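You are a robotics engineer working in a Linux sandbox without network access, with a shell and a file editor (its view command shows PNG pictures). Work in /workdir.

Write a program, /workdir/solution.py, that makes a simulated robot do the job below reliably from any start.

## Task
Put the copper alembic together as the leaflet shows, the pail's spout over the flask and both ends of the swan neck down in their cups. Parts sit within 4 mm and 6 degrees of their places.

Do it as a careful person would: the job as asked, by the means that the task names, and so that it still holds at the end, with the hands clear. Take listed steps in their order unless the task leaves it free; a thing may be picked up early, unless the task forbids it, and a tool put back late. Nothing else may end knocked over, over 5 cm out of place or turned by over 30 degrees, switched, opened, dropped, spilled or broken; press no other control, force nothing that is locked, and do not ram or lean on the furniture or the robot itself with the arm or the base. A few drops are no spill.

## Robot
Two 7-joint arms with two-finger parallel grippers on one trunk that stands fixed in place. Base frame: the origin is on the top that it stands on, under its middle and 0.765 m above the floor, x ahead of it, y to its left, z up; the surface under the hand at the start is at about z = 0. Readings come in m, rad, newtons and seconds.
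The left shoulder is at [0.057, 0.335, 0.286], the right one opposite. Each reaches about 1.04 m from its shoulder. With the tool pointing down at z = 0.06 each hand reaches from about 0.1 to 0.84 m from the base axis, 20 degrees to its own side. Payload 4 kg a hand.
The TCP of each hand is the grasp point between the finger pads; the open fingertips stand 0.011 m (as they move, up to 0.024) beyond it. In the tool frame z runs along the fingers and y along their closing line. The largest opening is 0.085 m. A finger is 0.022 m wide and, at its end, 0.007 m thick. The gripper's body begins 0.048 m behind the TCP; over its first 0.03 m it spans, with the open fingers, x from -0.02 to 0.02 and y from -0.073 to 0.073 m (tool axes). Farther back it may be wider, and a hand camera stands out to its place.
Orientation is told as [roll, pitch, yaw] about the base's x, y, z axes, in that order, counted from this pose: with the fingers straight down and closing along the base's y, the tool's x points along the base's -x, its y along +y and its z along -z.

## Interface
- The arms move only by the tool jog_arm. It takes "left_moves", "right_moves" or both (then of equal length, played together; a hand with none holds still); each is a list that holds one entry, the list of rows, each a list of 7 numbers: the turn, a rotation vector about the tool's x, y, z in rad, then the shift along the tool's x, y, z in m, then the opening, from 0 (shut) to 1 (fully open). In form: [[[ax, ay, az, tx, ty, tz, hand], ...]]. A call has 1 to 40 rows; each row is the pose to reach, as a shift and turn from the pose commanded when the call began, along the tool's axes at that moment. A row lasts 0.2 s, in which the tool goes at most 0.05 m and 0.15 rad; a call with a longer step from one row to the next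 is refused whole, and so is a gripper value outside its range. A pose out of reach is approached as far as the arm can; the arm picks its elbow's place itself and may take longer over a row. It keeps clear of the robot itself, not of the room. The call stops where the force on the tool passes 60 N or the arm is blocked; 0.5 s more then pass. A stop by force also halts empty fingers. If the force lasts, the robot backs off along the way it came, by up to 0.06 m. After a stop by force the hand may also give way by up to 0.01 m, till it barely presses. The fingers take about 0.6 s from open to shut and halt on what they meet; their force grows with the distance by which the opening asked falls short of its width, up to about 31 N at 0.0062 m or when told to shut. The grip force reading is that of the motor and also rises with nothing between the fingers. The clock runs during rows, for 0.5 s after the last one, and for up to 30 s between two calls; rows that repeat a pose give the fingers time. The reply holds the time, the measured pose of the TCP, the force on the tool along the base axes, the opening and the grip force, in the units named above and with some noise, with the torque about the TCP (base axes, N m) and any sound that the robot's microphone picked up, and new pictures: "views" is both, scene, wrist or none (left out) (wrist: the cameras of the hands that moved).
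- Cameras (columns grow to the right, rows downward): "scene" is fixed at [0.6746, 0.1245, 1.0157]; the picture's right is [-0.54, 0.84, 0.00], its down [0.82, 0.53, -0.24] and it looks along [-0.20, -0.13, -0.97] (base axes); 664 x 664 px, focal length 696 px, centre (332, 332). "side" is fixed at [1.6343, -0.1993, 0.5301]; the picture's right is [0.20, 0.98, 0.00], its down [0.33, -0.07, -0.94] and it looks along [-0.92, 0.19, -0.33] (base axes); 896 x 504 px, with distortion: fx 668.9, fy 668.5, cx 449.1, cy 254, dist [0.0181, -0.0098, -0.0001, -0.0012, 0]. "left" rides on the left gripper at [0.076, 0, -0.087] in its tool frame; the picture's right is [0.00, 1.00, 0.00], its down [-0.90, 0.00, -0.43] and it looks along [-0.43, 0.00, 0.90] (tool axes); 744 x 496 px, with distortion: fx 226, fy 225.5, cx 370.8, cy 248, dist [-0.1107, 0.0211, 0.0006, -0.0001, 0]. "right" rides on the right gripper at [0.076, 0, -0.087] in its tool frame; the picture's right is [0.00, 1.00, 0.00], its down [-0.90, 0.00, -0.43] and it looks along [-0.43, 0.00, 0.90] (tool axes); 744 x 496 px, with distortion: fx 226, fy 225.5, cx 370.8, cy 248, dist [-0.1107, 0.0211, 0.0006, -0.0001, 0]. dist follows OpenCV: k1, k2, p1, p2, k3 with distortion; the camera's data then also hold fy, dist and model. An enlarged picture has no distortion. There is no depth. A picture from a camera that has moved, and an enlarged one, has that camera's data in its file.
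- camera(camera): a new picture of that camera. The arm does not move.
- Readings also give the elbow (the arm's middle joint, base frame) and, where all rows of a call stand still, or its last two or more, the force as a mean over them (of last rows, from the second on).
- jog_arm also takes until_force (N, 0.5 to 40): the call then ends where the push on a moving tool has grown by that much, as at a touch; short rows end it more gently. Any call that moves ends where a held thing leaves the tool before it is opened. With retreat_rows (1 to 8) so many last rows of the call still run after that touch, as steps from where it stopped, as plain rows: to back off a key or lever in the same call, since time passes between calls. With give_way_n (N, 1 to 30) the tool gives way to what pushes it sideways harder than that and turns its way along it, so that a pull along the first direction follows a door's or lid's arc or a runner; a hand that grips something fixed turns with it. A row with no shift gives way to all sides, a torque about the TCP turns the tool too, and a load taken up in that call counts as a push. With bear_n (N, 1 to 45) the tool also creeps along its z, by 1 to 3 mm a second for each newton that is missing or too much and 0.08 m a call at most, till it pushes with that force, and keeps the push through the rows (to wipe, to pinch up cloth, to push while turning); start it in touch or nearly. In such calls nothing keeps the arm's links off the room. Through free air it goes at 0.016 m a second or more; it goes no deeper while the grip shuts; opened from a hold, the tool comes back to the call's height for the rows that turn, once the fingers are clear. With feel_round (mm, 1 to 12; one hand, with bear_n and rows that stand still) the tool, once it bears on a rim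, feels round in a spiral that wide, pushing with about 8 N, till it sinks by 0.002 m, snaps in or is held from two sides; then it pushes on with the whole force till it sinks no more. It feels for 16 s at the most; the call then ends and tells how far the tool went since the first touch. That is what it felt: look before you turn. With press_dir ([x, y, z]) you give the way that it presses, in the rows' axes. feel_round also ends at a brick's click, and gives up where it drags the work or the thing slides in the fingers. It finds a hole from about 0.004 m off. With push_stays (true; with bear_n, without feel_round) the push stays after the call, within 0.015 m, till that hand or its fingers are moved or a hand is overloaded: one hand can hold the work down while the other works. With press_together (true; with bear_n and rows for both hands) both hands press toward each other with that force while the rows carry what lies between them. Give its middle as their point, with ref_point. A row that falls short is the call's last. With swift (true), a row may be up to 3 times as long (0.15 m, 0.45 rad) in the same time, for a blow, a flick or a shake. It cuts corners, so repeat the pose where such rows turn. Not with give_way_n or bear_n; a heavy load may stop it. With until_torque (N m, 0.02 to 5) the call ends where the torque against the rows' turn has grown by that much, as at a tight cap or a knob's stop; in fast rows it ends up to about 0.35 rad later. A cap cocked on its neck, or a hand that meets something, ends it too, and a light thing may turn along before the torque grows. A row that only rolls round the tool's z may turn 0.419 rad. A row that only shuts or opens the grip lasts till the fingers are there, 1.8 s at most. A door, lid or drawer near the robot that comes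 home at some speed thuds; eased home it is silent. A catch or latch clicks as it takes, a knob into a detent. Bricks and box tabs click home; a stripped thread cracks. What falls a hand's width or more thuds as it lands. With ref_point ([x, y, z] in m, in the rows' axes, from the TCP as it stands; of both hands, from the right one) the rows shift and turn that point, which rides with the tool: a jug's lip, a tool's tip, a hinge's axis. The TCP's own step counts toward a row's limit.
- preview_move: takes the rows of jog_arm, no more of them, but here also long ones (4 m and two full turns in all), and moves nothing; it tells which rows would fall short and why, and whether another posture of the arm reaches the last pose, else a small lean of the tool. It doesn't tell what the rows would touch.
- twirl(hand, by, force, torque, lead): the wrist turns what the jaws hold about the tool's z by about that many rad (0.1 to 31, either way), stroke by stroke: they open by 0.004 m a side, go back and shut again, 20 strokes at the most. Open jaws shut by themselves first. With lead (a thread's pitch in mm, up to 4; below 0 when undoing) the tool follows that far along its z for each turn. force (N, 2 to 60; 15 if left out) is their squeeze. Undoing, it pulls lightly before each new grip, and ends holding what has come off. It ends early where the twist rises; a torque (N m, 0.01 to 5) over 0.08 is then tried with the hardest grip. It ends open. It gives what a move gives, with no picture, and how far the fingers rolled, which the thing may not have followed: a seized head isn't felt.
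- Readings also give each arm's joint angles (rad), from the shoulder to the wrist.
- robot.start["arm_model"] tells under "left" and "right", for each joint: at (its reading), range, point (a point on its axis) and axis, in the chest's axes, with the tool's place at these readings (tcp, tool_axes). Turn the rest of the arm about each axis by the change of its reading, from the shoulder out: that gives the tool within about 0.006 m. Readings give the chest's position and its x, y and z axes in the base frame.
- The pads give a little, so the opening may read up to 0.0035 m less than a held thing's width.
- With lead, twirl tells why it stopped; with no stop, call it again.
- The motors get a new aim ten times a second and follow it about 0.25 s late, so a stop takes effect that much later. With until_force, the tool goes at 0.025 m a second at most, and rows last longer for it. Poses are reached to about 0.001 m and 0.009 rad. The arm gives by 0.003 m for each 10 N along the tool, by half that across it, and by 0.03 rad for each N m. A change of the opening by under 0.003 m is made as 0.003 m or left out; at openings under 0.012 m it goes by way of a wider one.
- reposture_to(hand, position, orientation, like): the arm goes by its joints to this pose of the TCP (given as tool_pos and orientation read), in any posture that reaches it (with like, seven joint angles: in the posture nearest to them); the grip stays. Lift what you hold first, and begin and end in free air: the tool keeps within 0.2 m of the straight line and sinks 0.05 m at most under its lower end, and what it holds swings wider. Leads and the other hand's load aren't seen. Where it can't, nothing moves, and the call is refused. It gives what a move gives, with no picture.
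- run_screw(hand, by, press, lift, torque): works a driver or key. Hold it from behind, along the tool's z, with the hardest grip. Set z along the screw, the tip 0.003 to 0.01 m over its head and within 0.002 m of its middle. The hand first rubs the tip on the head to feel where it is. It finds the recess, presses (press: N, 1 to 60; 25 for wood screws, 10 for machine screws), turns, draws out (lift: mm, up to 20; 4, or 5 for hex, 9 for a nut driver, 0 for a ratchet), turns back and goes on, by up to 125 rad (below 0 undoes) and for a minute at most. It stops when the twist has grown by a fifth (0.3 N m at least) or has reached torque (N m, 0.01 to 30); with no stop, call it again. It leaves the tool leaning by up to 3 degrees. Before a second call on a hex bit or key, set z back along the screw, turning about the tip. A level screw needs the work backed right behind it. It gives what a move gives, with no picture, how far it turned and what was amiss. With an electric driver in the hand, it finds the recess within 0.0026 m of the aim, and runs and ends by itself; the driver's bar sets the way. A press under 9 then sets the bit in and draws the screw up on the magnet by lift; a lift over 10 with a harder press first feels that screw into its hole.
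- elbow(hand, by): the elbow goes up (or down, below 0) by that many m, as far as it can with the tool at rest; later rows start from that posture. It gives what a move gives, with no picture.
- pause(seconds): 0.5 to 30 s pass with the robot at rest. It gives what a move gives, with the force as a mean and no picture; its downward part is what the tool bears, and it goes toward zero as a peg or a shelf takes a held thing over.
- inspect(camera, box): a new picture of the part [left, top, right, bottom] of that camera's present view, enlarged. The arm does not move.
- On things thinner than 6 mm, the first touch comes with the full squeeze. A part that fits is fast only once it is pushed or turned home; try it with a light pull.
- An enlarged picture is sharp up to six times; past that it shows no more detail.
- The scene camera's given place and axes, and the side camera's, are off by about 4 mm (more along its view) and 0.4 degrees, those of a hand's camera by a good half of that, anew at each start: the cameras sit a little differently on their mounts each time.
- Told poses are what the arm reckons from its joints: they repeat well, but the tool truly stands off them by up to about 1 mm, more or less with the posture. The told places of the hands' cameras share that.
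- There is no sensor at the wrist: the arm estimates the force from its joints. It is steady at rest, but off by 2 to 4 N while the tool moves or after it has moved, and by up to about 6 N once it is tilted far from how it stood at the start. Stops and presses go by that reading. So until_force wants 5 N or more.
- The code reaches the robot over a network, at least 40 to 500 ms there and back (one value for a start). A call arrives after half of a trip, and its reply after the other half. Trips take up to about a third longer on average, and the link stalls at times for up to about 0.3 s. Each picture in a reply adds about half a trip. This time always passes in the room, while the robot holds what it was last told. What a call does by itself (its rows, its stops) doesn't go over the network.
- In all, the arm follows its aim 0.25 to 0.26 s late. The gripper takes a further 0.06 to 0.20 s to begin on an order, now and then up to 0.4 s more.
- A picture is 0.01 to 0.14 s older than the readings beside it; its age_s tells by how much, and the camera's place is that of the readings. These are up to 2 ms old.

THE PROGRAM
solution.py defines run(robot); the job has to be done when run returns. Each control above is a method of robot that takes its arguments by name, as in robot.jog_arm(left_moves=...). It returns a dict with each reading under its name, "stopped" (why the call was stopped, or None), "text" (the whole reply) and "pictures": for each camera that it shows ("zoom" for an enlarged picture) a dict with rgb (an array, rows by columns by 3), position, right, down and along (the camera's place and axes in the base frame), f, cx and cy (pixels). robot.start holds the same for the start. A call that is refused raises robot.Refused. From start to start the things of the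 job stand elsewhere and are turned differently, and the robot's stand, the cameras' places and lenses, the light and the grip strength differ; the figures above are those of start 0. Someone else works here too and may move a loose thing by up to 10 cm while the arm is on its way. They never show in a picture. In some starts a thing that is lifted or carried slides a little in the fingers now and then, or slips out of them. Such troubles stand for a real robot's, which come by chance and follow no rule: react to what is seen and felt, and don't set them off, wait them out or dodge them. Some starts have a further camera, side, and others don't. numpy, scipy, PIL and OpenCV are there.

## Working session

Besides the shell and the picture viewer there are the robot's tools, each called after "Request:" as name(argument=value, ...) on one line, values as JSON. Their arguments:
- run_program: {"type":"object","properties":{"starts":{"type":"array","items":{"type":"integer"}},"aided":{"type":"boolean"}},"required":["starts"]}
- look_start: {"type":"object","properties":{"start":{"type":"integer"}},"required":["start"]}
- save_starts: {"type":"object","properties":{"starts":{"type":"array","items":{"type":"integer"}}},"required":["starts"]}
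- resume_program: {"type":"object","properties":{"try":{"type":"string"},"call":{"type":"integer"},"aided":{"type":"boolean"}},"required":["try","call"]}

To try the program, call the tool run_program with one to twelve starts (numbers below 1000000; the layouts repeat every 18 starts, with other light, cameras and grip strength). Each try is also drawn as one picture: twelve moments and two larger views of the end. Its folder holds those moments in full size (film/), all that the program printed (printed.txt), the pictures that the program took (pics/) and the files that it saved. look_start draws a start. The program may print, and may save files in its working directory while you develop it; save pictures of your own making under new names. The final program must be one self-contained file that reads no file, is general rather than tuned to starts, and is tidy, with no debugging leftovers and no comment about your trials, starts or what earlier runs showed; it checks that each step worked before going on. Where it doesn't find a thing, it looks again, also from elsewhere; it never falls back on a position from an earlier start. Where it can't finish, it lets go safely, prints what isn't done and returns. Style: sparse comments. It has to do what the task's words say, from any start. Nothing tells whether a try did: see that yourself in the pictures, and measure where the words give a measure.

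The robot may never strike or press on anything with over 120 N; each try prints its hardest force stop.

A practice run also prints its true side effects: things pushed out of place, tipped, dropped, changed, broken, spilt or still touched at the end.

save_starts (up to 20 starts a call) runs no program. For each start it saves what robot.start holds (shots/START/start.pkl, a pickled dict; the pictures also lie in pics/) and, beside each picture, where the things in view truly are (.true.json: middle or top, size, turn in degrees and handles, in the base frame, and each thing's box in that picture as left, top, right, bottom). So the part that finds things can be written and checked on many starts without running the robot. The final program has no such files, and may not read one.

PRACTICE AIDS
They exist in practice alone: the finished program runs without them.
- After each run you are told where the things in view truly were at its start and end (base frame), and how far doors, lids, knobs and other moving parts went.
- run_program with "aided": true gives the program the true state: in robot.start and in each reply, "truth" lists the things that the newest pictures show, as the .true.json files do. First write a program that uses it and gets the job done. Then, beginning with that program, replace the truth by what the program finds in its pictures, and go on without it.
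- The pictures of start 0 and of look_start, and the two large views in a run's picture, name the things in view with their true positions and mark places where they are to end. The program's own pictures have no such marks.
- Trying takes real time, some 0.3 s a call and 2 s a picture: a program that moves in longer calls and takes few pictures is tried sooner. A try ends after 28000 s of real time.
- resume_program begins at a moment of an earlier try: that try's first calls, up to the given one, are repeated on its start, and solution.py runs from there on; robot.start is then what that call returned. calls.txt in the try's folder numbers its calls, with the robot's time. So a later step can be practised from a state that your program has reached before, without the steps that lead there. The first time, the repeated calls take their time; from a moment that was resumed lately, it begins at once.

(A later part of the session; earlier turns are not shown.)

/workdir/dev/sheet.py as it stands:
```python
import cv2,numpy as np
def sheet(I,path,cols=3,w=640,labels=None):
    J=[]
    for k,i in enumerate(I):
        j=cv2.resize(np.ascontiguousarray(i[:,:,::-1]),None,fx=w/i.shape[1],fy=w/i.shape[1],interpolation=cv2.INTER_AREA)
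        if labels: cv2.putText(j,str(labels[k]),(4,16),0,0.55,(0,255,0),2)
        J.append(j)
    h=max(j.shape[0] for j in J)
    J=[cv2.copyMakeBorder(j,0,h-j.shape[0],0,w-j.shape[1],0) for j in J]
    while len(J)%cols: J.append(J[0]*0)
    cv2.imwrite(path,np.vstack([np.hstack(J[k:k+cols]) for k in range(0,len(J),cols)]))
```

```bash
cd /workdir && cat src/70_table.py
```

```text
# ---------------------------------------------------------------- what is on the table, and how to handle it

FURNITURE = "stand", "tray", "second_tray", "leaflet"
TILTS = np.radians([0, 10, 20, 30, 40, 50, -10, -20, -30])
HEADINGS = np.radians(range(0, 360, 15))


@dataclass
class Plan:
    name: str
    arm: Arm
    width: float        # of the part between the pads
    held: Pose          # the part in the tool's frame
    away: Pose          # where the tool is clear of the part, in that frame
    stance: Pose        # how the part is turned at its new place
    spot: Pose = None   # that place, unless it is the seat

    @property
    def load(self):
        return self.held.out(skin(self.name, 6 * MM))

    @property
    def pinch(self):
        """The point of the part between the pads."""
        return self.held.into((fingertip(self.width) - 7 * MM) * UP)

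    @property
    def result(self):
        """How the part comes to rest on its spot."""
        place = self.spot @ self.stance
        return Pose(self.spot.p, leaning(place.R, 0)) if place.lean < rocking(self.name) + 0.1 else place

    def tool(self, pose, above=0.0):
        """Where the TCP is with the part at that pose, or so high over it."""
        return (pose @ self.held.inv()).moved(above * UP)


def standing_grasps(name, pose):
    """Ways to take a part at its grip: the pose of the TCP, the shift that leads away from it, and the width."""
    part = PARTS[name]
    rise = max(height_of(name) - (part.grip - 40) * MM, 0.06) * pose.R[:, 2]
    for heading in (0, np.pi) if name == "neck" else HEADINGS - pose.yaw:
        for tilt in TILTS:
            tips = max(part.grip - 7, part.floor + 7 * abs(np.sin(tilt)) + 4 * (1 - np.cos(tilt)))
            R = attitude(heading, tilt)
            tcp = (tips + 6 * np.cos(tilt)) * MM * UP - R[:, 2] * (fingertip(part.width * MM) - 6 * MM)
            yield pose @ Pose(tcp, R), rise, part.width * MM


def pinches(name, pose):
    """Where the pads can close on a fallen part, and along which line: across it, or from end to end."""
    axis, points = pose.R[:, 2], skin(name, 3 * MM)
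    level = unit(np.cross(UP, axis))
    for width, aside, height in np.array(PARTS[name].holds) * MM:
        for roll in (0, 0.3, -0.3):
            yield pose.out([aside, 0, height]), turn(roll * axis) @ level, width
    if height_of(name) < OPEN - 9 * MM:
        rim = min(points[np.abs(points[:, 2] - end) < MM, 1].max() for end in (0, height_of(name)))
        yield pose.out(middle_of(name)) + (rim - 3 * MM) * np.cross(axis, level), axis, height_of(name)


def fallen_grasps(name, pose, room):
    """The same for a part that lies; the fingertips keep just off the ground."""
    points = pose.out(skin(name, 3 * MM))
    for middle, closing, width in pinches(name, pose):
        upward = unit(UP - closing[2] * closing)
        hand = fingers(width + 2 * MM)
        corners = np.array([(x, y * (width / 2 + gap), fingertip(width))
                            for x in (0.011, -0.011) for y in (1, -1) for gap in (3 * MM, 13 * MM)])
        for y in (closing, -closing):
            for tilt in np.radians(range(-45, 70, 5)):
                z = -turn(tilt * y) @ upward
                tool = Pose(middle - (fingertip(width) - 9 * MM) * z, np.stack([np.cross(y, z), y, z], 1))
                tool = tool.moved(room.lift(tool.out(corners), 2 * MM) * upward)
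                overlap = np.max((middle - tool.out(corners)) @ upward)
                if overlap > 2.5 * MM and not any(block.contains(tool.into(points)).any() for block in hand):
                    yield tool, -0.065 * z, width


def leaning(R, lean):
    """The attitude after a turn about a level axis that leaves this lean."""
    return turn(unit(np.cross(UP, R[:, 2])) * (lean - Pose(R=R).lean)) @ R


def rocking(name):
    """A lean from which a part safely rocks back onto its foot."""
    return np.arcsin(24 * MM / height_of(name))


class Table:
    """The poses of the things by name, and how far the parts have got."""

    def __init__(self, things=(), flowers=None):
        self.things, self.flowers = dict(things), flowers
        self.placed, self.seated = set(), set()   # let go on their seats; seen to sit right
        self.unsure = {}                          # placed but not seen since, in the stand's frame

    def ghosts(self):
        return {name: self.things["stand"] @ pose for name, pose in self.unsure.items() if "stand" in self.things}

    def room(self, *without):
        return Room({name: pose for name, pose in (self.ghosts() | self.things).items() if name not in without}, self.flowers)

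    def screens(self, *without):
        return [(SHAPES[name], pose) for name, pose in self.things.items() if name not in without]

    def trays(self):
        return [pose for name, pose in self.things.items() if SHAPES[name] is TRAY]

    def floor(self, point):
        return 8 * MM * any(np.all(np.abs(tray.into(point)[:2]) < [0.12, 0.15]) for tray in self.trays())

    def distance(self, name, other):
        return np.linalg.norm((self.things[name].p - self.things[other].p)[:2])

    def covered(self, name):
        later = list(PARTS)[list(PARTS).index(name) + 1:]
        over = [self.things[other].out(skin(other, 8 * MM)) for other in later if other in self.placed]
        return any(np.linalg.norm((points - self.things[name].p)[:, :2], axis=1).min() < 0.012 for points in over)

    def seat(self, name):
        """Where the part belongs, given where the things under it were last seen."""
        part = PARTS[name]
        seat = Pose(self.things[part.base].p).spun(self.things["stand"].yaw) @ Pose(np.array(part.seat) * MM)
        if name == "neck":
            first, second = self.things["helmet"].p, self.things["coil"].p
            seat = Pose([*(first + second)[:2] / 2, seat.p[2]]).spun(np.arctan2(*(second - first)[1::-1]))
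        return seat

    def leads(self, name, relief):
        if name in FURNITURE or name == "neck":
            stances = [Pose(12 * MM * UP * (name == "neck")).spun(angle) for angle in np.radians(range(0, 360, 2))]
        else:
            stances = [Pose(), Pose(8 * MM * UP)]
        leads = []
        for score, pose in relief.candidates(body_of(name), stances, 50):
            if len(stances) == 2:
                pose.p[2] = self.floor(pose.p)
            leads.append(Lead(name, pose, score, relief.views))
        return sorted((lead for lead in leads if lead.views), key=lambda lead: -lead.score * lead.tint ** 0.5)

    def strays(self, name, relief):
        """The likeliest poses of a part that was not found standing, well apart from each other."""
        room, kept = self.room(name, "rack"), []
        leads = [Lead(name, pose, score, relief.views) for score, pose in relief.guesses(name, (2 * MM, 14 * MM), 20)]
        for lead in sorted(leads, key=lambda lead: -lead.score * lead.tint ** 0.5):
            middle = lead.pose.out(middle_of(name))
            if room.sunk(lead.points) < 0.2 and all(np.linalg.norm(middle - other) > 0.03 for other, _ in kept):
                kept.append((middle, lead.pose))
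        return [pose for _, pose in kept]

    def fits(self, name, guess, views):
        """The best fit of a part near a guess, however it stands or lies there, to several close pictures."""
        part, room, pivot = PARTS[name], self.room(name, "rack"), middle_of(name)
        middle, reach = guess.out(pivot), size_of(name) + 0.03

        def possible(pose):
            points = pose.out(skin(name, 5 * MM))
            lowest = points[points[:, 2].argmin()]
            return (np.linalg.norm(pose.out(pivot) - middle) < 0.6 * reach and room.sunk(points) < 0.15
                    and lowest[2] > self.floor(lowest) - 5 * MM)

        def judged(pieces, start, windows):
            pose = refine(views, pieces, start, FREE, windows, pivot).pose
            singles = [refine([view], pieces, pose, [MM] * 3 + [0] * 3, (1.5, 1, 0.6)) for view in views]
            seen = np.array([single.seen for single in singles])
            return Fit(pose, possible(pose) * (seen @ [single.evidence for single in singles]) / max(seen.sum(), 2))

        guesses = Relief(views, middle[:2] - reach, middle[:2] + reach, 2 * MM).guesses(name, (0, 8 * MM, 18 * MM), 4)
        starts = [guess] + [pose for _, pose in guesses if possible(pose)][:14]
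        fit = max((judged(body_of(name), start, (5, 3, 2, 1)) for start in starts), key=lambda fit: fit.evidence)
        if part.mark and name != "neck":
            fit.pose = swivel(views, part.mark, SHAPES[name], fit.pose, np.radians(np.arange(0, 360 / part.ways, 4)))
        return judged(SHAPES[name], fit.pose, (3, 2, 1, 0.6))

    def search(self, names, relief, bar):
        """Places the things one by one, the surest first, as long as their merit passes the bar."""
        leads = {name: self.leads(name, relief) for name in names}
        while leads:
            room = self.room("rack")
            for view in relief.views:
                view.screens[1:] = self.screens()
            free = ([lead for lead in row if room.taken(lead.points) < 0.15][:3] for row in leads.values())
            best = max(sum(free, []), key=lambda lead: lead.merit, default=None)
            if best is None or best.merit < bar:
                return
            self.things[best.name] = best.pose
            self.unsure.pop(best.name, None)
            del leads[best.name]

    def plan(self, arms, name, stances, spot=None):
        """The arm, grip and stance that leave most room, both where the part is and where it goes, or None."""
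        pose, room = self.things[name], self.room(name)
        place, rise = (spot, 0.03) if spot else (self.seat(name), PARTS[name].depth * MM + 0.06)

        def cost(arm, tool, opening, away, rise):
            if tool.R[2, 2] > -0.2 or not (arm.posture(tool @ away) and arm.posture(tool.moved(rise * UP))):
                return np.inf
            tilt = np.arcsin(tool.R[2, 0])
            return room.strain(arm, tool, hand_points(min(opening, OPEN))) + 0.5 * tilt ** 2 - 0.15 * min(tilt, 0)

        def passable(plan, tool, there):
            try:
                room.way(plan.arm, plan.arm.rest, tool @ plan.away, hand_points(OPEN))
                room.way(plan.arm, tool, there.moved(rise * UP), np.vstack([hand_points(plan.width), plan.load]))
                room.way(plan.arm, there @ plan.away, plan.arm.rest, hand_points(OPEN))
                return True
            except NoWay:
                return False

        grasps = fallen_grasps(name, pose, room) if pose.lean > FALLEN else standing_grasps(name, pose)
        picks = [(cost(arm, tool, width + 12 * MM, Pose(away @ tool.R), 0.07) - 0.5 * arm.sign * pose.p[1], tool,
                  Plan(name, arm, width, tool.inv() @ pose, Pose(away @ tool.R), Pose(), spot))
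                 for tool, away, width in grasps for arm in arms]
        best, least = None, np.inf
        for first, tool, plan in sorted(picks, key=lambda pick: pick[0]):
            for stance in stances if first < least else ():
                there = plan.tool(place @ stance)
                total = first + 0.05 * apart(tool, there)[1]
                if total < least:
                    total += cost(plan.arm, there, plan.width + 7 * MM, plan.away, rise)
                if total < least and (pose.lean < FALLEN or passable(plan, tool, there)):
                    best, least = replace(plan, stance=stance), total
        return best

    def free_spots(self, name):
        """Level places in and between the trays where the part can stand, the roomiest first."""
        room, points = self.room(name), skin(name, 8 * MM)
        corners = np.vstack([tray.out([(x, y, 0) for x in (-0.08, 0.08) for y in (-0.11, 0.11)]) for tray in self.trays()])
        hull = cv2.convexHull(np.float32(corners[:, :2]))
        others = np.array([pose.p for other, pose in self.things.items() if other in PARTS and other != name])
        spots = []
        for x in np.arange(corners[:, 0].min(), corners[:, 0].max(), 0.02):
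            for y in np.arange(corners[:, 1].min(), corners[:, 1].max(), 0.02):
                spot = np.array([x, y, self.floor([x, y, 0])])
                if cv2.pointPolygonTest(hull, (x, y), False) > 0 and room.lift(points + spot, 0.02) < 0.021:
                    spots.append(spot)
        spots.sort(key=lambda spot: -np.linalg.norm((others - spot)[:, :2], axis=1).min())
        kept = []
        for spot in spots:
            if all(np.linalg.norm(spot - other.p) > 0.05 for other in kept):
                kept.append(Pose(spot))
        return kept[:8]

    def shifts(self, arms, name):
        """Plans that stand the part on a free spot. A fallen one may be let go leaning a little, to rock upright."""
        pose = self.things[name]
        for lean in np.linspace(0, rocking(name), 3 if pose.lean > FALLEN else 1):
            for spot in self.free_spots(name):
                yield self.plan(arms, name, stances(name, leaning(pose.R, lean), HEADINGS), spot)

    def turns(self, arms, name):
        """Plans that lay a fallen part down elsewhere, turned another way."""
        room, points = self.room(name), skin(name, 8 * MM)
        for spot in self.free_spots(name):
            for stance in stances(name, self.things[name].R, HEADINGS[::3]):
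                if room.lift((spot @ stance).out(points), 0.01) < 0.012:
                    yield self.plan(arms, name, [stance], spot)

    def advance(self, arms, name):
        """The plan that seats a part, or first stands it up; None if there is no room for that."""
        if name != "neck" and self.things[name].lean > FALLEN:
            return next(filter(None, self.shifts(arms, name)), None)
        return self.plan(arms, name, [Pose().spun(angle) for angle in np.linspace(0, 2 * np.pi, PARTS[name].ways, False)])

    def detour(self, arms, name):
        """A move of a neighbour, or of the part itself, after which the part can advance."""
        loose = [other for other in PARTS if other in self.things and other not in (*self.placed, name, "neck")]
        options = [self.shifts(arms, other) for other in sorted(loose, key=lambda other: self.distance(name, other))[:3]]
        if self.things[name].lean > FALLEN:
            options.insert(0, self.turns(arms, name))
        elif name != "neck":
            options.append(self.shifts(arms, name))
        for plans in options:
            for plan in filter(None, plans):
                if Table({**self.things, plan.name: plan.result}, self.flowers).advance(arms, name):
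                    return plan
        raise Trouble(f"there is no room to handle the {name}")
```

```bash
cd /workdir && cat src/80_job.py
```

```text
# ---------------------------------------------------------------- the job

LEVEL = np.array([3 * MM, 3 * MM, 0, 0, 0, 0])
TURNING = LEVEL + [0, 0, 0, 0, 0, 0.05]
FREE = np.array([5 * MM] * 3 + [0.15] * 3)
CIRCLE = np.array([bearing(angle) for angle in HEADINGS])
SWEEP = np.array([(0.34, 0.31, 0), (0.44, 0.16, 0), (0.56, 0.06, 0), (0.68, -0.02, 0), (0.77, -0.14, 0)])
SLANTS = (0, 0), (0.9, 0.12), (-0.9, 0.12)
AREA = (0.1, -0.45), (1.02, 0.6)
MERITS = 1.0, 0.85, 0.75   # what a find needs after one, two and three sweeps
PRESENT = 0.65             # the evidence that it takes to believe a close look
OVER_PARTS = 0.145         # an empty hand travels this high, in case a part has been moved
TRIES = 5


def around(name, pose, margin):
    points = pose.out(skin(name, 8 * MM))
    return (points[:, None] + margin * np.vstack([np.eye(3)[:2], -np.eye(3)[:2]])).reshape(-1, 3)


class Job:
    def __init__(self, robot):
        self.robot = robot
        self.arms = [Arm(robot, side) for side in ("left", "right")]
        self.table = Table()
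        self.carried = self.home = None

    # ---- moving

    def travel(self, arm, goal, load=None):
        """Goes there over all that is known, once the other arm is out of the way."""
        room = self.table.room()
        for other in self.arms:
            if other is not arm and max(apart(other.aim, other.rest)) > 0.03:
                other.follow(room.way(other, other.aim, other.rest, hand_points(other.width), OVER_PARTS), 0.03)
        hand = hand_points(max(arm.width, arm.opening))
        if load is None:
            arm.follow(room.way(arm, arm.aim, goal, hand, OVER_PARTS), 0.03)
        else:
            arm.follow(room.way(arm, arm.aim, goal, np.vstack([hand, load])), 0.022)

    def look(self, spot, height, swing=0.0, back=0.0):
        """Brings a hand's camera about that high over the spot and that far short of it; gives the arm."""
        room, body = self.table.room(), hand_points(OPEN)
        options = [(abs(short - back) + 0.04 * abs(veer) + higher + 0.03 * (apart(arm.aim, arm.rest)[0] < 0.03)
                    - 0.15 * arm.sign * spot[1], arm, short, swing + veer, height + higher)
                   for arm in self.arms for short in np.arange(0, 0.5, 0.04) for veer in (0, 0.5, -0.5, 1, -1)
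                   for higher in (0, 0.04, 0.08, 0.14)]
        for _, arm, short, veer, high in sorted(options, key=lambda option: option[0]):
            heading = np.arctan2(*(spot - arm.shoulder)[1::-1]) + veer
            R = attitude(heading, 0.18 + np.arctan2(short, high))
            tool = Pose(spot - short * bearing(heading) + high * UP - R @ arm.lens.p, R)
            if room.passes(arm, tool, body, 0.05) and room.lift(tool.out(body), 0.028) == 0:
                try:
                    self.travel(arm, tool)
                    return arm
                except NoWay:
                    pass
        raise Trouble("no hand can get a view")

    # ---- finding

    def sweep(self, number):
        """Takes a camera over the table, from another side each time; gives the arm and the spot under it."""
        for spot in SWEEP[::(-1) ** number]:
            yield self.look(spot, 0.42, *SLANTS[number % len(SLANTS)]), spot

    def find_furniture(self, first):
        table, views, wanted = self.table, [], FURNITURE
        left, right = self.arms
        for arm, tool in ((right, Pose((0.34, -0.25, 0.42), attitude(0, 0.55))),
                          (left, Pose((0.42, 0.04, 0.42), attitude(-1.0, 0.85)))):
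            self.travel(arm, tool)
            views.append(arm.overview())
        table.flowers = find_flowers(views)
        for number, bar in enumerate(MERITS, first):
            views += [arm.overview() for arm, _ in self.sweep(number)]
            table.things = {name: pose for name, pose in table.things.items() if name not in (*wanted, *PARTS)}
            table.search(wanted, Relief(views, *AREA, 5 * MM), bar)
            wanted = [name for name in wanted if name not in table.things]
            if not wanted:
                break
        if "stand" in wanted:
            raise Trouble("the stand is not to be seen")
        self.look_down("stand", 0.2)

    def find_parts(self, first):
        """Finds all parts that are not on the stand; for what it misses it looks again from elsewhere."""
        table, views = self.table, []
        wanted = [name for name in PARTS if name not in table.placed]
        for number, bar in enumerate(MERITS, first):
            if not wanted:
                break
            views += [arm.view(spot + 0.23 * CIRCLE) for arm, spot in self.sweep(number)]
            table.things = {name: pose for name, pose in table.things.items() if name not in wanted}
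            table.search(wanted, Relief(views, *AREA, 2 * MM), bar)
            if "neck" in table.things and "neck" in wanted:
                table.things.setdefault("rack", table.things["neck"])
            for name in wanted:
                if name not in table.things:
                    any(self.study(name, guess) for guess in table.strays(name, Relief(views, *AREA, 3 * MM))[:3])
            wanted = [name for name in wanted if name not in table.things]

    def study(self, name, guess):
        """Measures a part from three sides, however it stands or lies there; tells whether it is there at all."""
        table, part = self.table, PARTS[name]
        middle, reach = guess.out(middle_of(name)), size_of(name) + 0.03
        views = [self.look(middle, 0.22, *slant).view(middle + reach * CIRCLE, table.screens(name, "rack")) for slant in SLANTS]
        guesses = Relief(views, middle[:2] - reach, middle[:2] + reach, 2 * MM).guesses(name, (0, 8 * MM, 18 * MM), 2)
        fit = max((refine(views, body_of(name), start, FREE, (5, 3, 2, 1), middle_of(name))
                   for start in [guess] + [pose for _, pose in guesses[:8]]), key=lambda fit: fit.evidence)
        if part.mark and name != "neck":
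            fit.pose = swivel(views, part.mark, SHAPES[name], fit.pose, np.radians(np.arange(0, 360 / part.ways, 4)))
        fit = refine(views, SHAPES[name], fit.pose, FREE, (3, 2, 1, 0.6), middle_of(name))
        if fit.evidence > PRESENT:
            table.things[name] = fit.pose
            table.unsure.pop(name, None)
        return fit.evidence > PRESENT

    def look_down(self, name, height=0.16):
        """Looks straight down on a thing, to tell how it is turned."""
        table, pose = self.table, self.table.things[name]
        arm = self.look(pose.p + height_of(name) * UP, height)
        view = arm.view(around(name, pose, 0.04), table.screens(name))
        pieces = [piece for piece in body_of(name) if piece is not HELIX]
        fit = refine([view], pieces, slide(view, pieces, pose, 10 * MM), LEVEL if name in PARTS else TURNING)
        if name in PARTS:
            part = PARTS[name]
            pose = swivel([view], part.mark, SHAPES[name], fit.pose, np.radians(np.arange(0, 360 / part.ways, 2)))
            fit = refine([view], pieces + part.mark, pose, TURNING)
        self.believe(name, fit, 12 * MM)

    def examine(self, name, closely):
        """Takes the look that a part needs before its grip is chosen."""
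        pose = self.table.things[name]
        if closely or pose.lean > 0:
            if not self.study(name, pose):
                raise Trouble(f"the {name} is not where it was")
        elif PARTS[name].mark and name != "neck":
            self.look_down(name)

    def believe(self, name, fit, leeway):
        if fit.evidence < PRESENT or np.linalg.norm(fit.pose.p - self.table.things[name].p) > leeway:
            raise Trouble(f"the {name} is not where it was")
        self.table.things[name] = fit.pose

    def locate(self, name, arm, reach):
        """Measures a part that stands before the hand."""
        pose, pieces = self.table.things[name], SHAPES[name]
        if name == "neck" and max(apart(pose, self.table.things.get("rack", Pose())) / [8 * MM, 0.06]) < 1:
            pieces = pieces + SHAPES["rack"]
        view = arm.view(around(name, pose, reach), self.table.screens(name, "rack"))
        freedom = TURNING if PARTS[name].mark or pose.lean > 0.1 else LEVEL
        fit = refine([view], pieces, slide(view, pieces, pose, reach), freedom, pivot=middle_of(name))
        self.believe(name, fit, 7 * MM)

    def side_view(self, pose):
        """A picture of the neck from the camera that is most square to it, trued up on the parts around it."""
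        things, marks = self.table.things, ("helmet", "pail", "coil")
        arm = max(self.arms, key=lambda arm: abs(unit(pose.into((arm.pose @ arm.lens).p))[1]))
        view = arm.view(np.vstack([around(name, things[name], 0.01) for name in marks] + [around("neck", pose, 0.01)]))
        hands, shifts = [(fingers(arm.width), arm.pose) for arm in self.arms], []
        for name in marks:
            view.screens = hands + self.table.screens(name, "neck") + [(SHAPES["neck"], pose)]
            axes = view.axes(things[name].p)
            start = slide(view, body_of(name), things[name], 7 * MM, axes.T[:2])
            shifts.append(things[name].p - refine([view], body_of(name), start, LEVEL, axes=axes).pose.p)
        view.camera, view.screens = view.camera.moved(np.median(shifts, 0)), hands + self.table.screens("neck")
        return view

    def sight(self, name, pose, arm):
        if name == "neck" and abs(unit(pose.into((arm.pose @ arm.lens).p) - middle_of(name))[1]) < 0.5:
            return self.side_view(pose)
        return arm.view(around(name, pose, 0.01), self.table.screens(name))

    def in_hand(self, plan, view=None):
        """Checks that the part is still in the fingers and measures how it sits there now."""
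        self.check_grip(plan)
        name, tool = plan.name, plan.arm.pose
        pivot, pose = plan.pinch, tool @ plan.held
        view = view or self.sight(name, pose, plan.arm)

        def fit_from(pose):
            return refine([view], SHAPES[name], pose, [2 * MM, 0.3 * MM, 1.5 * MM, 0.005, 0.03, 0.005],
                          pivot=pivot, axes=tool.R)

        swung = (pose @ Pose(pivot, turn(angle * tool.R[:, 1] @ pose.R)) @ Pose(-pivot)
                 for angle in np.radians(range(-12, 13, 3)))
        fit, slid = fit_from(pose), max((fit_from(slide(view, SHAPES[name], start, 10 * MM, tool.R.T[[0, 2]]))
                                         for start in swung), key=lambda fit: fit.evidence)
        if slid.evidence > fit.evidence + 0.1:
            fit = slid
        if fit.evidence < 0.5:
            raise Trouble(f"the {name} has shifted in the hand")
        plan.held = tool.inv() @ fit.pose
        return fit

    def check_grip(self, plan):
        if abs(plan.arm.width - plan.width) > 5 * MM:
            raise Trouble(f"the {plan.name} is not in the hand")

    def sits(self, name, arm):
        """Whether a part is on its seat; None if it does not show there at all."""
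        table, pieces, pose = self.table, SHAPES[name], self.table.things[name]
        view = self.sight(name, pose, arm)
        fit = refine([view], pieces, slide(view, pieces, pose, 8 * MM, view.axes(pose.p).T[:2]), [3 * MM] * 3 + [0.03] * 3)
        # The empty rings of the burner and the flask look much like these.
        if fit.evidence < (0.95 if name in ("burner", "flask") and name not in table.seated else PRESENT):
            return None
        seat = Pose(table.seat(name).p).spun(fit.pose.yaw)
        miss = fit.pose.out(skin(name, 8 * MM)) - seat.out(skin(name, 8 * MM))
        right = bool(np.linalg.norm(miss[:, :2], axis=1).max() < 4.5 * MM and miss[:, 2].max() < 3.5 * MM)
        table.things[name] = seat if right else fit.pose
        return right

    def audit(self):
        """Looks from several sides at what lies topmost on the stand, and strikes off what is not on its seat."""
        table = self.table
        table.things.update(table.ghosts())
        table.placed.update(table.unsure)
        table.unsure.clear()
        for name in reversed(PARTS):
            if name in table.placed and not table.covered(name):
                verdicts = []
                for swing, _ in SLANTS:
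                    if True not in verdicts:
                        arm = self.look(table.things[name].p + height_of(name) * UP, 0.16, swing, 0.08)
                        verdicts.append(self.sits(name, arm))
                table.seated.discard(name)
                if True in verdicts and (name != "pail" or self.spout_over_flask()):
                    table.seated.add(name)
                elif set(verdicts) == {None}:
                    table.placed.remove(name)
                    table.unsure[name] = table.things["stand"].inv() @ table.things.pop(name)

    def spout_over_flask(self):
        self.look_down("pail")
        things = self.table.things
        return abs(wrap(things["pail"].yaw - np.arctan2(*(things["flask"].p - things["pail"].p)[1::-1]))) < 0.07

    # ---- handling

    def take(self, plan):
        name, arm, things = plan.name, plan.arm, self.table.things
        arm.opening = OPEN
        self.travel(arm, plan.tool(things[name]) @ plan.away)
        self.locate(name, arm, 15 * MM)
        arm.opening = min(plan.width + 12 * MM, OPEN)
        arm.go(plan.tool(things[name]) @ plan.away)
        if not arm.go(plan.tool(things[name]), step=0.012, until_force=9):
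            raise Trouble(f"the hand met something by the {name}")
        self.locate(name, arm, 6 * MM)
        if abs(arm.pose.into(plan.tool(things[name]).p)[1]) > 1.2 * MM:
            arm.go(plan.tool(things[name]))
        arm.grip(0)
        self.check_grip(plan)
        self.carried, self.home, pinch = plan, things.pop(name), plan.pinch
        self.table.placed.discard(name)
        plan.held = arm.pose.inv() @ self.home
        plan.held.p[1] -= plan.held.out(pinch)[1]

    def sockets(self, name):
        bases = {PARTS[name].base: PARTS[name].socket}
        return {**bases, "helmet": SHAPES["helmet"]} if name == "neck" else bases

    def lookout(self, plan):
        """A pose beside the seat from which the camera sees the socket past the part."""
        name, arm, table = plan.name, plan.arm, self.table
        room, body = table.room(), np.vstack([hand_points(arm.width), plan.load])
        over = plan.tool(table.seat(name) @ plan.stance, (PARTS[name].depth + 24) * MM)

        def merit(tool):
            view = View(arm.whole, tool @ arm.lens, [(fingers(arm.width), tool), (SHAPES[name], tool @ plan.held)])
            sights = []
            for base, pieces in self.sockets(name).items():
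                points, _, seen = outline(view, pieces, table.things[base], 5 * MM)
                sights.append(seen and seen * unit(view.camera.p - table.things[base].out(points.mean(0)))[2])
            return min(sights) - np.linalg.norm(tool.p - over.p) - 0.3 * np.linalg.norm(tool.p - arm.aim.p)

        tools = [over.moved(aside * bearing(angle) + higher * UP) for angle in HEADINGS[::2]
                 for aside, higher in ((0.035, 0.0), (0.06, 0.0), (0.09, 0.0), (0.06, 0.04), (0.09, 0.04))]
        return max((tool for tool in tools if room.lift(tool.out(body), 0.014) == 0 and room.passes(arm, tool, body, 0.02)),
                   key=merit, default=over)

    def measure_sockets(self, plan):
        name, arm, things = plan.name, plan.arm, self.table.things
        self.travel(arm, self.lookout(plan), plan.load)
        sockets = self.sockets(name)
        points = [things[base].out(piece.skin(8 * MM)) for base in sockets for piece in sockets[base]]
        view = arm.view(np.vstack(points + [around(name, arm.pose @ plan.held, 8 * MM)]))
        self.in_hand(plan, None if name == "neck" else view)
        view.screens.append((SHAPES[name], arm.pose @ plan.held))
        for base, pieces in sockets.items():
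            self.believe(base, refine([view], pieces, slide(view, pieces, things[base], 7 * MM), LEVEL), 8 * MM)

    def lower(self, plan, place, depth, play):
        """Lets the part down into a place that deep; tells whether it got within the play of the bottom."""
        arm = plan.arm
        self.travel(arm, plan.tool(place, depth + 24 * MM), plan.load)
        arm.go(plan.tool(place, depth + play + 6 * MM))
        self.in_hand(plan)
        arm.go(plan.tool(place, depth + play + MM))
        for stir in (1.3 * MM, 0):
            arm.go(plan.tool(place, -0.7 * play), step=0.005, until_force=10)
            self.check_grip(plan)
            if arm.pose.p[2] > plan.tool(place, play).p[2]:
                self.in_hand(plan)
            short = arm.pose.p[2] - plan.tool(place).p[2]
            if short < play:
                return True
            if stir:
                arm.jog([plan.tool(place.moved(stir * way), short - 2 * MM) for way in CIRCLE[::2]])
        return False

    def release(self, plan, place):
        self.table.things[plan.name], self.carried = place, None
        plan.arm.withdraw(plan.arm.aim.R @ plan.away.p)

    def put(self, plan):
        name, table = plan.name, self.table
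        for _ in range(2):
            self.measure_sockets(plan)
            place = table.seat(name) @ plan.stance
            if self.lower(plan, place, PARTS[name].depth * MM, 2.2 * MM):
                table.placed.add(name)
                self.release(plan, place)
                if not self.sits(name, plan.arm) or (name == "pail" and not self.spout_over_flask()):
                    raise Trouble(f"the {name} does not sit right")
                table.seated.add(name)
                return
            plan.arm.go(plan.tool(place, (PARTS[name].depth + 24) * MM))
        raise Trouble(f"the {name} does not go in")

    def set_down(self, plan):
        if not self.lower(plan, plan.spot @ plan.stance, 0, 5 * MM):
            raise Trouble(f"something is in the way of the {plan.name}")
        self.release(plan, plan.result)

    def mount(self, name, again):
        """Takes a part to its seat, after standing it up or making room for it if need be."""
        table = self.table
        if name not in table.things:
            raise Trouble(f"the {name} is not to be seen")
        for move in range(5):
            self.examine(name, again or move > 0)
            plan = table.advance(self.arms, name) or table.detour(self.arms, name)
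            if plan.name != name:
                self.examine(plan.name, False)
                plan = table.detour(self.arms, name)
            self.take(plan)
            if not plan.spot:
                return self.put(plan)
            self.set_down(plan)
        raise Trouble(f"the {name} cannot be brought to its seat")

    def free_hands(self):
        """Sets down what is still held where it came from, and draws the hands back."""
        plan, table = self.carried, self.table
        if plan:
            plan.arm.grip(0)
        if plan and plan.arm.width > 4 * MM:
            hanging = np.vstack([plan.load, plan.load - 0.02 * plan.arm.pose.R[2]])
            self.travel(plan.arm, plan.tool(self.home, 0.05), hanging)
            plan.arm.go(plan.tool(self.home, -1.5 * MM), step=0.005, until_force=8)
            self.release(plan, self.home)
        elif plan:
            self.carried = None
            if not plan.spot:
                seat = table.seat(plan.name) @ plan.stance
                if np.linalg.norm((plan.tool(seat).p - plan.arm.pose.p)[:2]) < 0.02:
                    table.unsure[plan.name] = table.things["stand"].inv() @ seat
        for arm in self.arms:
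            if arm.opening < OPEN:
                arm.withdraw(0.06 * UP)

    def assemble(self):
        """Works through the parts; after any trouble it frees its hands and takes stock again."""
        table, setbacks = self.table, []
        for arm in self.arms:
            arm.unwind()
            arm.calibrate()
        while len(table.seated) < len(PARTS) and setbacks.count(len(table.seated)) < TRIES and len(setbacks) < 3 * TRIES:
            try:
                self.free_hands()
                self.audit()
                first = max(setbacks.count(len(table.seated)) - 1, 0)
                if not table.placed:
                    self.find_furniture(first)
                    self.audit()
                self.find_parts(first)
                while len(table.seated) < len(PARTS):
                    self.mount(next(name for name in PARTS if name not in table.seated), len(table.seated) in setbacks)
            except (Trouble, self.robot.Refused) as trouble:
                print(f"Setback: {trouble}.")
                setbacks.append(len(table.seated))

    def finish(self):
        try:
            self.free_hands()
            for arm in self.arms:
                self.travel(arm, arm.rest)
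        except (Trouble, self.robot.Refused) as trouble:
            print(f"The arms stay where they are: {trouble}.")
        missing = [name for name in PARTS if name not in self.table.seated]
        print("Not in place: " + ", ".join(missing) + "." if missing else "The alembic is put together.")


def run(robot):
    job = Job(robot)
    job.assemble()
    job.finish()
```

```bash
cd /workdir && cat dev/tail.py dev/slip.py dev/show.sh dev/ed.py; ls runs dev
```

```text
# ================= development only
import pickle, time as _time, traceback
np.set_printoptions(precision=1,suppress=True,linewidth=250)
NAMES=dict(burner='spirit burner',brazier='iron brazier ring',boiler='copper boiler',sieve='brass sieve',column='lavender column',helmet='onion helmet',flask='blue glass flask',pail='cooling pail',coil='cooling coil',neck='swan neck',stand='alembic stand',leaflet='alembic leaflet')
LOG=open('log.txt','w'); TRUTH={}; RECS=[]; TAG=['']; NOW=[0.0]; CALLS=[0]; LAST={}; JUST=[None]
def log(*a): print(f'[{CALLS[0]} {NOW[0]:.0f}s]',*a,file=LOG,flush=True)
def true_pose(n):
    if NAMES.get(n) not in TRUTH: return None
    t=TRUTH[NAMES[n]]; c=np.array(t['centre']); c[2]=t['foot_top_z'][0]; a=np.radians(t['yaw'])
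    if n=='pail': c-=0.016*bearing(a)
    return Pose(c,turn(UP*a))
class Spy:
    def __init__(s,robot): s.robot=robot; s.start=robot.start; s.Refused=robot.Refused; s.note(robot.start,'start',{})
    def note(s,r,name,kw):
        NOW[0]=r.get('time',NOW[0])
        if 'left_tool_pos' in r: LAST.update({k:v for k,v in r.items() if k not in('pictures','truth','arm_model')})
        for t in r.get('truth') or []:
            if t['name'] not in NAMES.values() and not t['name'].startswith('flower'): continue
            o=TRUTH.get(t['name'])
            if o and (np.abs(np.subtract(o['centre'],t['centre'])).max()>0.0025 or abs(o['tilt']-t['tilt'])>1) and not (JOB[0] and JOB[0].carried and NAMES[JOB[0].carried.name]==t['name']) and not (t['name']==JUST[0] and not JUST.__setitem__(0,None)): log('   MOVED',t['name'],o['centre'],o['yaw'],'->',t['centre'],t['yaw'],t['tilt'])
            TRUTH[t['name']]=t
        if r.get('stopped') or 'reach' in r['text'] or 'sound' in r['text'] or 'thud' in r['text']: log('   !!',name,r.get('stopped'),[l[:160] for l in r['text'].split('\n') if not l.startswith(('time','left_','right_','chest','stopped','left joints','right joints'))],'at',r.get('left_tool_pos') if 'left_moves' in kw else r.get('right_tool_pos'),'rows',len((kw.get('left_moves') or kw.get('right_moves') or [[]])[0]))
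        if name!='start':
            for c,p in (r.get('pictures') or {}).items():
                q=dict(p); q['rgb']=None; q['kind']=c
                RECS.append(dict(cam=kw.get('camera'),tag=TAG[0],call=CALLS[0],pic=q,r=dict(LAST),truth=dict(TRUTH),state=STATE()))
    def __getattr__(s,name):
        def call(**kw):
            CALLS[0]+=1
            t=_time.time()
            try: r=getattr(s.robot,name)(**kw); SPENT[name]=SPENT.get(name,0)+_time.time()-t
            except s.Refused as e: log('   REFUSED',name,str(e)[:200]); raise
            s.note(r,name,kw); return r
        return call
JOB=[None]; SPENT={}
def STATE():
    j=JOB[0]
    return j and dict(things={n:(p.p,p.R) for n,p in j.table.things.items()},lens={a.side:(a.lens.p,a.lens.R) for a in j.arms},flowers=j.table.flowers,held=j.carried and (j.carried.name,j.carried.held.p.copy(),j.carried.held.R.copy()))
def hook(cls,name,after,tag=None):
    f=getattr(cls,name,None)
    if f is None: return
    def g(self,*a,**k):
        if tag: old=TAG[0]; TAG[0]=tag(self,*a)
        t=_time.process_time(); before=after(self,None,a,None) if getattr(after,'pre',0) else None
        try: r=f(self,*a,**k)
        except Trouble as e:
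            if not getattr(e,'told',0): e.told=1; log('TROUBLE in',name,':',e)
            raise
        finally:
            if tag: TAG[0]=old
        after(self,r,a,before if getattr(after,'pre',0) else _time.process_time()-t); return r
    setattr(cls,name,g)
def vs(n,pose):
    t=true_pose(n)
    return '' if t is None else f'vs truth {(pose.p-t.p)*1e3} yaw {np.degrees(wrap(pose.yaw-t.yaw)):.0f}'
def fs(f): return f'e{f.evidence:.2f} s{f.seen:.2f}'
def d_plan(j,p,a,t):
    if JOB[0].table is not j: return
    if p is None: return log('PLAN',a[1],'none cpu %.1f'%t)
    tool=p.tool(j.things[p.name]); put=p.tool((p.spot or j.seat(p.name))@p.stance); tl=lambda x:np.degrees(np.arcsin(x.R[2,0]))
    log('PLAN' if not p.spot else 'SHIFT',p.name,p.arm.side,np.round(tool.p*1e3),'w%.0f head %.0f->%.0f tilt %.0f->%.0f %s cpu %.1f'%(p.width*1e3,np.degrees(tool.yaw),np.degrees(put.yaw),tl(tool),tl(put),'cost' if j.things[p.name].lean<0.1 else 'FALLEN',t),*([np.round(p.spot.p*1e3),'lean %.0f'%np.degrees(p.stance.lean)] if p.spot else []))
def d_hand(j,f,a,b):
    if b is None: return a[0].held
    g=a[0].pinch; h=a[0].held; d=(h.out(g)-b.out(g))*1e3; r=np.degrees(turn_of(h.R@b.R.T))
    log('  hand',f and fs(f),'shift',d,'turn',r,'w %.1f'%(a[0].arm.width*1e3),'SLID' if max(np.abs(d).max()/1.5,np.abs(r).max())>1 else '')
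d_hand.pre=1
def d_bel(j,f,a,b):
    if b is None: log('  see',TAG[0],':',a[0],fs(a[1]),'shift',(a[1].pose.p-j.table.things[a[0]].p)*1e3,vs(a[0],a[1].pose)); return 1
d_bel.pre=1
FITS=[]
_refine=refine
def refine(*a,**k):
    f=_refine(*a,**k); FITS[:]=[f,a[0]]; return f
def d_seat(j,r,a,t):
    f=FITS[0]; log('  sits',a[0],r,fs(f),'off',(f.pose.p-j.table.seat(a[0]).p)*1e3,'lean %.1f'%np.degrees(f.pose.lean),vs(a[0],f.pose),TRUTH.get(NAMES[a[0]],{}).get('foot_top_z'))
def d_str(arm,r,a,b):
    if b is None: return arm.joints.copy()
    if np.abs(b-arm.joints).max()>0.05: log('  straighten',arm.side,np.round(b,2).tolist(),'->',np.round(arm.joints,2).tolist())
d_str.pre=1
LEADS=[]
_leads=Table.leads
def leads(self,*a):
    r=_leads(self,*a); LEADS.extend(r); return r
Table.leads=leads
def d_search(tb,r,a,t):
    out=[]
    for n in a[0]:
        L=sorted([l for l in LEADS if l.name==n and 'merit' in l.__dict__],key=lambda l:-l.merit)
        mine=[l for l in L if tb.things.get(n) is l.pose]; tp=true_pose(n)
        l=(mine or L or [None])[0]
        if l is None: out.append(n+' NOLEAD'); continue
        e=0 if tp is None else np.linalg.norm(l.pose.p-tp.p)*1e3
        out.append(f'{n[:4]} {l.merit*100:.0f}'+('' if mine else ' MISS')+(f' E{e:.0f}' if e>3 else ''))
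    LEADS.clear()
    if out: log('SEARCH',a[2],'|'.join(out),'cpu %.0f'%t)
nop=lambda *a:None
hook(Table,'advance',d_plan); hook(Table,'search',d_search); hook(Table,'detour',lambda j,r,a,t:(log('DETOUR'),d_plan(j,r,a,t)))
hook(Job,'believe',d_bel); hook(Job,'in_hand',d_hand); hook(Job,'sits',d_seat,lambda j,n,*a:'sits '+n)
hook(Job,'take',nop,lambda j,p:'take '+p.name); hook(Job,'put',nop,lambda j,p:'put '+p.name)
hook(Job,'look_down',nop,lambda j,n,*a:'examine '+n); hook(Job,'find_parts',nop,lambda j,*a:'survey'); hook(Job,'find_furniture',nop,lambda j,*a:'furniture'); hook(Job,'audit',nop,lambda j:'audit')
hook(Job,'free_hands',nop,lambda j:'free'); hook(Job,'mount',nop); hook(Job,'look',lambda j,r,a,t:t>1 and log('  look cpu %.1f'%t))
def d_study(j,r,a,t):
    n=a[0]; f=FITS[0]; T=TRUTH.get(NAMES[n]); m=f.pose.out(middle_of(n)+[0.0153*(n=='pail'),0,0])
    log('STUDY',n,r,fs(f),'at',np.round(m*1e3),'lean %.0f'%np.degrees(f.pose.lean),'guess off %.0f'%(np.linalg.norm(a[1].out(middle_of(n))-f.pose.out(middle_of(n)))*1e3),*(['| truth err',np.round((m-T['centre'])*1e3),'tilt',T['tilt']] if T else []),'cpu %.0f'%t)
    RECS[-1]['guess']=(a[1].p,a[1].R)
hook(Job,'study',d_study,lambda j,n,*a:'study '+n); hook(Job,'set_down',nop,lambda j,p:'down '+p.name)
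_jog=Arm.jog
def jog(arm,poses,**k):
    r=_jog(arm,poses,**k)
    if not r and not k: log('   jog short',arm.side,apart(arm.pose,poses[-1])*[1e3,57.3],'joints',np.round(arm.joints,2).tolist(),'goal',np.round(poses[-1].p*1e3),'rows',len(poses))
    return r
Arm.jog=jog
def d_rel(j,r,a,b):
    if b is None: JUST[0]=NAMES[a[0].name]; return 1
d_rel.pre=1
hook(Job,'release',d_rel)
hook(Arm,'calibrate',lambda arm,f,a,t:log('calib',arm.side,fs(f),f.pose.p*1e3,turn_of(f.pose.R)*1e3),lambda arm:'calib')
hook(Arm,'straighten',d_str)
_go=Arm.go
def go(arm,*goals,**k):
    lag=(arm.pose.p-arm.aim.p)*1e3; r=_go(arm,*goals,**k)
    if 'until_force' in k: log('  guarded',r,'err',(arm.pose.p-goals[-1].p)*1e3,'F',arm.force,'lag',lag)
    return r
Arm.go=go
_run=run
def run(robot):
    init=Job.__init__
    def new(self,r): init(self,r); JOB[0]=self
    Job.__init__=new; t=_time.time()
    try: _run(Spy(robot))
    except Exception: log(traceback.format_exc()[-900:]); print('EXC',traceback.format_exc()[-300:])
    log('END real %.0f'%(_time.time()-t),JOB[0].table.seated,{k:round(v) for k,v in SPENT.items()},'cpu %.0f'%_time.process_time())
    pickle.dump(RECS,open('recs.pkl','wb'))

# ---- experiment: the harness opens the fingers during a carry
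_spy=Spy.__getattr__; DROPPED={}; RNG=[None]; FROM=[0]
def spy(s,name):
    call=_spy(s,name)
    def slipping(**kw):
        j=JOB[0]; p=j and j.carried
        if RNG[0] is None:
            RNG[0]=np.random.default_rng(int(s.start['right_tool_pos'][0]*1e6)+int(s.start['pictures']['scene']['rgb'].sum())); FROM[0]=int(RNG[0].choice(FIRSTS))
        key=p and p.arm.side+'_moves'
        if name!='jog_arm' or not p or p.spot or key not in kw or len(kw[key][0])<14 or not TAG[0].startswith('put') or DROPPED.get(p.name) or list(PARTS).index(p.name)<FROM[0]: return call(**kw)
        DROPPED[p.name]=1; rows=kw[key][0]; k=int(RNG[0].integers(8,min(22,len(rows)-3)))
        kw[key]=[[[*r[:6],0.0 if i<k else min(1.0,(p.arm.width+0.012)/OPEN)] for i,r in enumerate(rows[:k+3])]]
        r=dict(call(**kw)); r['stopped']='emulated slip'; log('DROP',p.name,'row',k,'of',len(rows),'tcp',np.round(np.array(r[p.arm.side+'_tool_pos'])*1e3))
        s.robot.pause(seconds=1); return r
    return slipping
Spy.__getattr__=spy
FIRSTS=[0,0,3,5,7,9]
#!/bin/bash
# brief log: troubles, slides, searches and weak evidence
for r in "$@"; do echo "== $r"; sed 's/  */ /g; s/\[ /[/g; s/\. / /g; s/\.\]/]/g' /workdir/runs/$r/log.txt | cut -c1-170 | awk '
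/straighten|calib|PLAN .* cost|look cpu|stopped on its way|^.* END / {next}
/SEARCH/ { if ($0 ~ /MISS| E[0-9][0-9]|NOLEAD/) { n=split($0,a,"|"); s=""; for(i=1;i<=n;i++) if (a[i] ~ /MISS| E[0-9][0-9]|NOLEAD/) s=s" "a[i]; print "SEARCH" s }; next }
/guarded True/ {next}
/the force on the tool changed/ {next}
/ see | hand | sits / { if ($0 ~ / e0\.[0-7]| e-|SLID|None|False/) print; next }
{print}'; done
def sub(path,a,b,count=1):
    path='/workdir/'+path; s=open(path).read(); assert a in s,(path,a); open(path,'w').write(s.replace(a,b,count))
def between(path,a,b,new):
    path='/workdir/'+path; s=open(path).read(); i=s.index(a); j=s.index(b,i); open(path,'w').write(s[:i]+new+s[j:])
dev:
aid.py
ba.py
c1.py
c2.py
cam9.npy
collect.py
drop.py
e1.py
e2.py
e3.py
ed.py
exp_base.py
f1.py
f10.py
f2.py
f3.py
f4.py
f5.py
f6.py
f7.py
f8.py
f9.py
furn0.pkl
furn1.pkl
furn10.pkl
furn11.pkl
furn12.pkl
furn13.pkl
furn14.pkl
furn15.pkl
furn16.pkl
furn17.pkl
furn2.pkl
furn3.pkl
furn4.pkl
furn5.pkl
furn6.pkl
furn7.pkl
furn8.pkl
furn9.pkl
g1.py
g2.py
g3.py
g4.py
g5.py
g6.py
grid.py
h1.py
h2.py
h2a.txt
h3.py
h4.py
h5.py
h6.py
h6a.txt
h6b.txt
lib.py
mont.py
n1.py
n2.py
n3.py
n4.py
n5.py
n6.py
o.png
opt.py
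p1.py
sheet.py
show.sh
slip.py
src_016
src_018
src_old
t1.py
t2.py
t3.py
t4.py
t5.py
t6.py
t6a.txt
t7.py
tab.py
tail.py
v1.py
v2.py
v3.py

runs:
002_start0
003_start0
004_start12
005_start12
006_start12
007_start9
008_start9
009_start9
010_start0
010_start1
010_start2
010_start3
010_start5
010_start6
011_start18
011_start19
011_start20
011_start21
011_start22
011_start23
011_start24
011_start25
011_start26
012_start19
012_start20
012_start26
012_start27
012_start28
012_start29
012_start30
012_start31
012_start32
012_start33
012_start34
012_start35
013_start13
013_start2
013_start4
013_start9
014_start4
015_start11
015_start13
015_start36
015_start9
016_start13
016_start36
016_start37
016_start38
016_start39
016_start40
017_start13
017_start38
017_start39
018_start41
018_start42
018_start43
018_start44
018_start45
018_start46
018_start47
018_start48
019_start49
019_start50
019_start51
019_start52
019_start53
019_start54
```

View /workdir/start0/pics/000_scene.png

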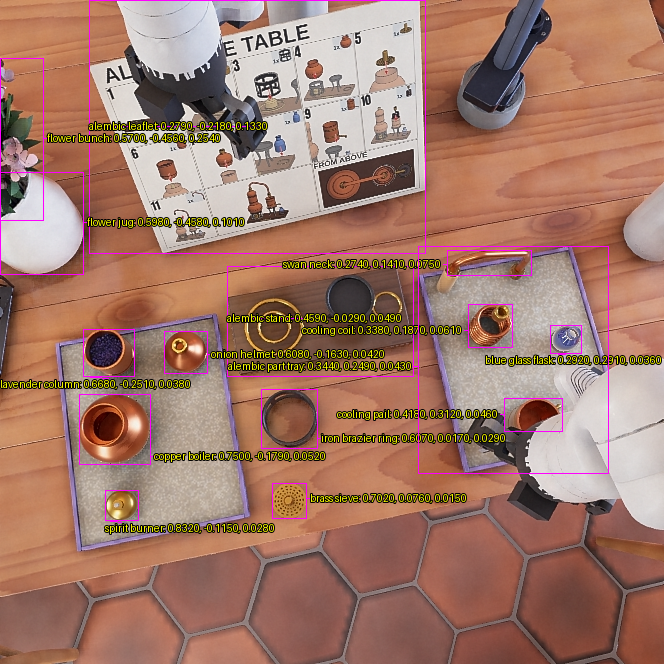

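```bash
cd /workdir && cat dev/lib.py dev/h6.py dev/h2.py; ls runs/019_start53 runs/019_start53/pics | head -40; du -sh runs
```

```text
import sys,glob,pickle,json; sys.path.insert(0,'/workdir/dev')
exec(''.join(open(f).read() for f in sorted(glob.glob('/workdir/src/*.py'))))
from sheet import sheet
np.set_printoptions(precision=2,suppress=True,linewidth=200)
NAMES=dict(burner='spirit burner',brazier='iron brazier ring',boiler='copper boiler',sieve='brass sieve',column='lavender column',helmet='onion helmet',flask='blue glass flask',pail='cooling pail',coil='cooling coil',neck='swan neck',stand='alembic stand',leaflet='alembic leaflet')
def true_pose(T,n):
    t=T[NAMES[n]]; c=np.array(t['centre']); c[2]=t['foot_top_z'][0]; a=np.radians(t['yaw'])
    if n=='pail': c-=0.016*bearing(a)
    return Pose(c,turn(UP*a))
def tcp_of(r,h): return Pose(r[h+'_tool_pos'],Rotation.from_euler('xyz',r[h+'_orientation']).as_matrix()@np.diag([-1.,1,-1]))
def draw(view,pieces,pose,im=None,k=1,col=(0,255,0),sp=1.5):
    if im is None: im=cv2.resize(view.rgb,None,fx=k,fy=k,interpolation=cv2.INTER_CUBIC)
    P,N,_=outline(view,pieces,pose,sp*MM)
    for u in (view.project(pose.out(P))+0.5)*k-0.5: cv2.circle(im,tuple(np.round(u*8).astype(int)),6,col,-1,cv2.LINE_AA,3)
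    return im
def crop(view,pieces,pose,im,k=1,m=15):
    P,N,_=outline(view,pieces,pose,2*MM); U=view.project(pose.out(P))*k
    if not len(U): return im
    c=(U.min(0)+U.max(0))/2; h=(U.max(0)-U.min(0)).max()/2+m
    return cv2.getRectSubPix(im,(int(2*h),int(2*h)),tuple(c.astype(float)))
def recs(run):
    R=pickle.load(open(f'/workdir/runs/{run}/recs.pkl','rb'))
    F=[f for f in sorted(glob.glob(f'/workdir/runs/{run}/pics/*.png'),key=lambda f:int(f.split('/')[-1].split('_')[0])) if not f.split('/')[-1].startswith('000')]
    assert len(F)==len(R),(len(F),len(R))
    for r,f in zip(R,F): r['file']=f
    return R
def pic_of(r):
    p=dict(r['pic']); p['rgb']=cv2.imread(r['file'])[:,:,::-1].copy(); return p
def view_of(r,screens=()):
    p=pic_of(r)
    if r['cam'] in('left','right'):
        t=tcp_of(r['r'],r['cam']); return View(p,t@Pose(*r['state']['lens'][r['cam']]),[(fingers(r['r'][r['cam']+'_gripper_width']),t),*screens])
    return View(p,None,screens)
from lib import *
import time
def cases(runs):
    for run in runs:
        R=recs(run)
        for i,r in enumerate(R):
            if 'guess' in r: yield run,r['tag'].split()[1],R[i-2:i+1]
def load(n,A):
    st=A[-1]['state']; tb=Table({k:Pose(*p) for k,p in st['things'].items()})
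    return tb,Pose(*A[-1]['guess']),[view_of(r,tb.screens(n,'rack')) for r in A]
if __name__=='__main__':
  k=0
  for run,n,A in cases(sys.argv[2:]):
    tb,g,V=load(n,A); T=A[-1]['truth'][NAMES[n]]; off=np.linalg.norm(g.out(middle_of(n))-T['centre'])
    k+=1
    if k%2!=int(sys.argv[1]) or (off>0.06 and k%6>1): continue
    t=time.time(); f=tb.fits(n,g,V); m=f.pose.out(middle_of(n)+[0.0153*(n=='pail'),0,0])
    print('TRUE ' if off<0.06 else 'false',run[-2:],A[-1]['call'],n,'off %.0f e%.2f'%(off*1e3,f.evidence),*([np.round((m-T['centre'])*1e3),'lean %.0f/%d'%(np.degrees(f.pose.lean),T['tilt'])] if off<0.06 else []),'%.0fs'%(time.time()-t),flush=True)
from lib import *
import time
def middle(T,n):
    t=T[NAMES[n]]; return np.array(t['centre'])
for run in sys.argv[1:]:
    R=recs(run); A=[r for r in R if r['tag']=='after'][:5]; T=A[-1]['truth']; st=A[-1]['state']
    views=[view_of(r) for r in A]; rel=Relief(views,*AREA,3*MM)
    tb=Table({n:Pose(*p) for n,p in st['things'].items() if n in FURNITURE+('rack',)})
    for n in PARTS:
        t=time.time(); S=tb.strays(n,rel)
        M=[s.out(middle_of(n)) for s in S]
        keep=[i for i,m in enumerate(M) if all(np.linalg.norm(m-middle(T,o))>0.04 or np.linalg.norm(m-middle(T,n))<0.025 for o in PARTS if o!=n)]
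        d=[np.linalg.norm(M[i]-middle(T,n))*1e3 for i in keep]; k=[i for i,x in enumerate(d) if x<30]
        print(run,n,'tilt',T[NAMES[n]]['tilt'],'rank',k[:1],*(['err %.0f lean %.0f'%(d[k[0]],np.degrees(S[keep[k[0]]].lean))] if k else []),'cpu %.0f'%(time.time()-t),flush=True)
runs/019_start53:
calls.txt
film
film.png
log.txt
pics
printed.txt
recs.pkl
solution.py

runs/019_start53/pics:
000_left.json
000_left.png
000_right.json
000_right.png
000_scene.json
000_scene.png
000_side.json
000_side.png
008_zoom.json
008_zoom.png
017_zoom.json
017_zoom.png
021_right.json
021_right.png
027_left.json
027_left.png
029_left.json
029_left.png
034_left.json
034_left.png
038_left.json
038_left.png
040_left.json
040_left.png
047_right.json
047_right.png
050_zoom.json
050_zoom.png
055_zoom.json
2.8G	runs
```

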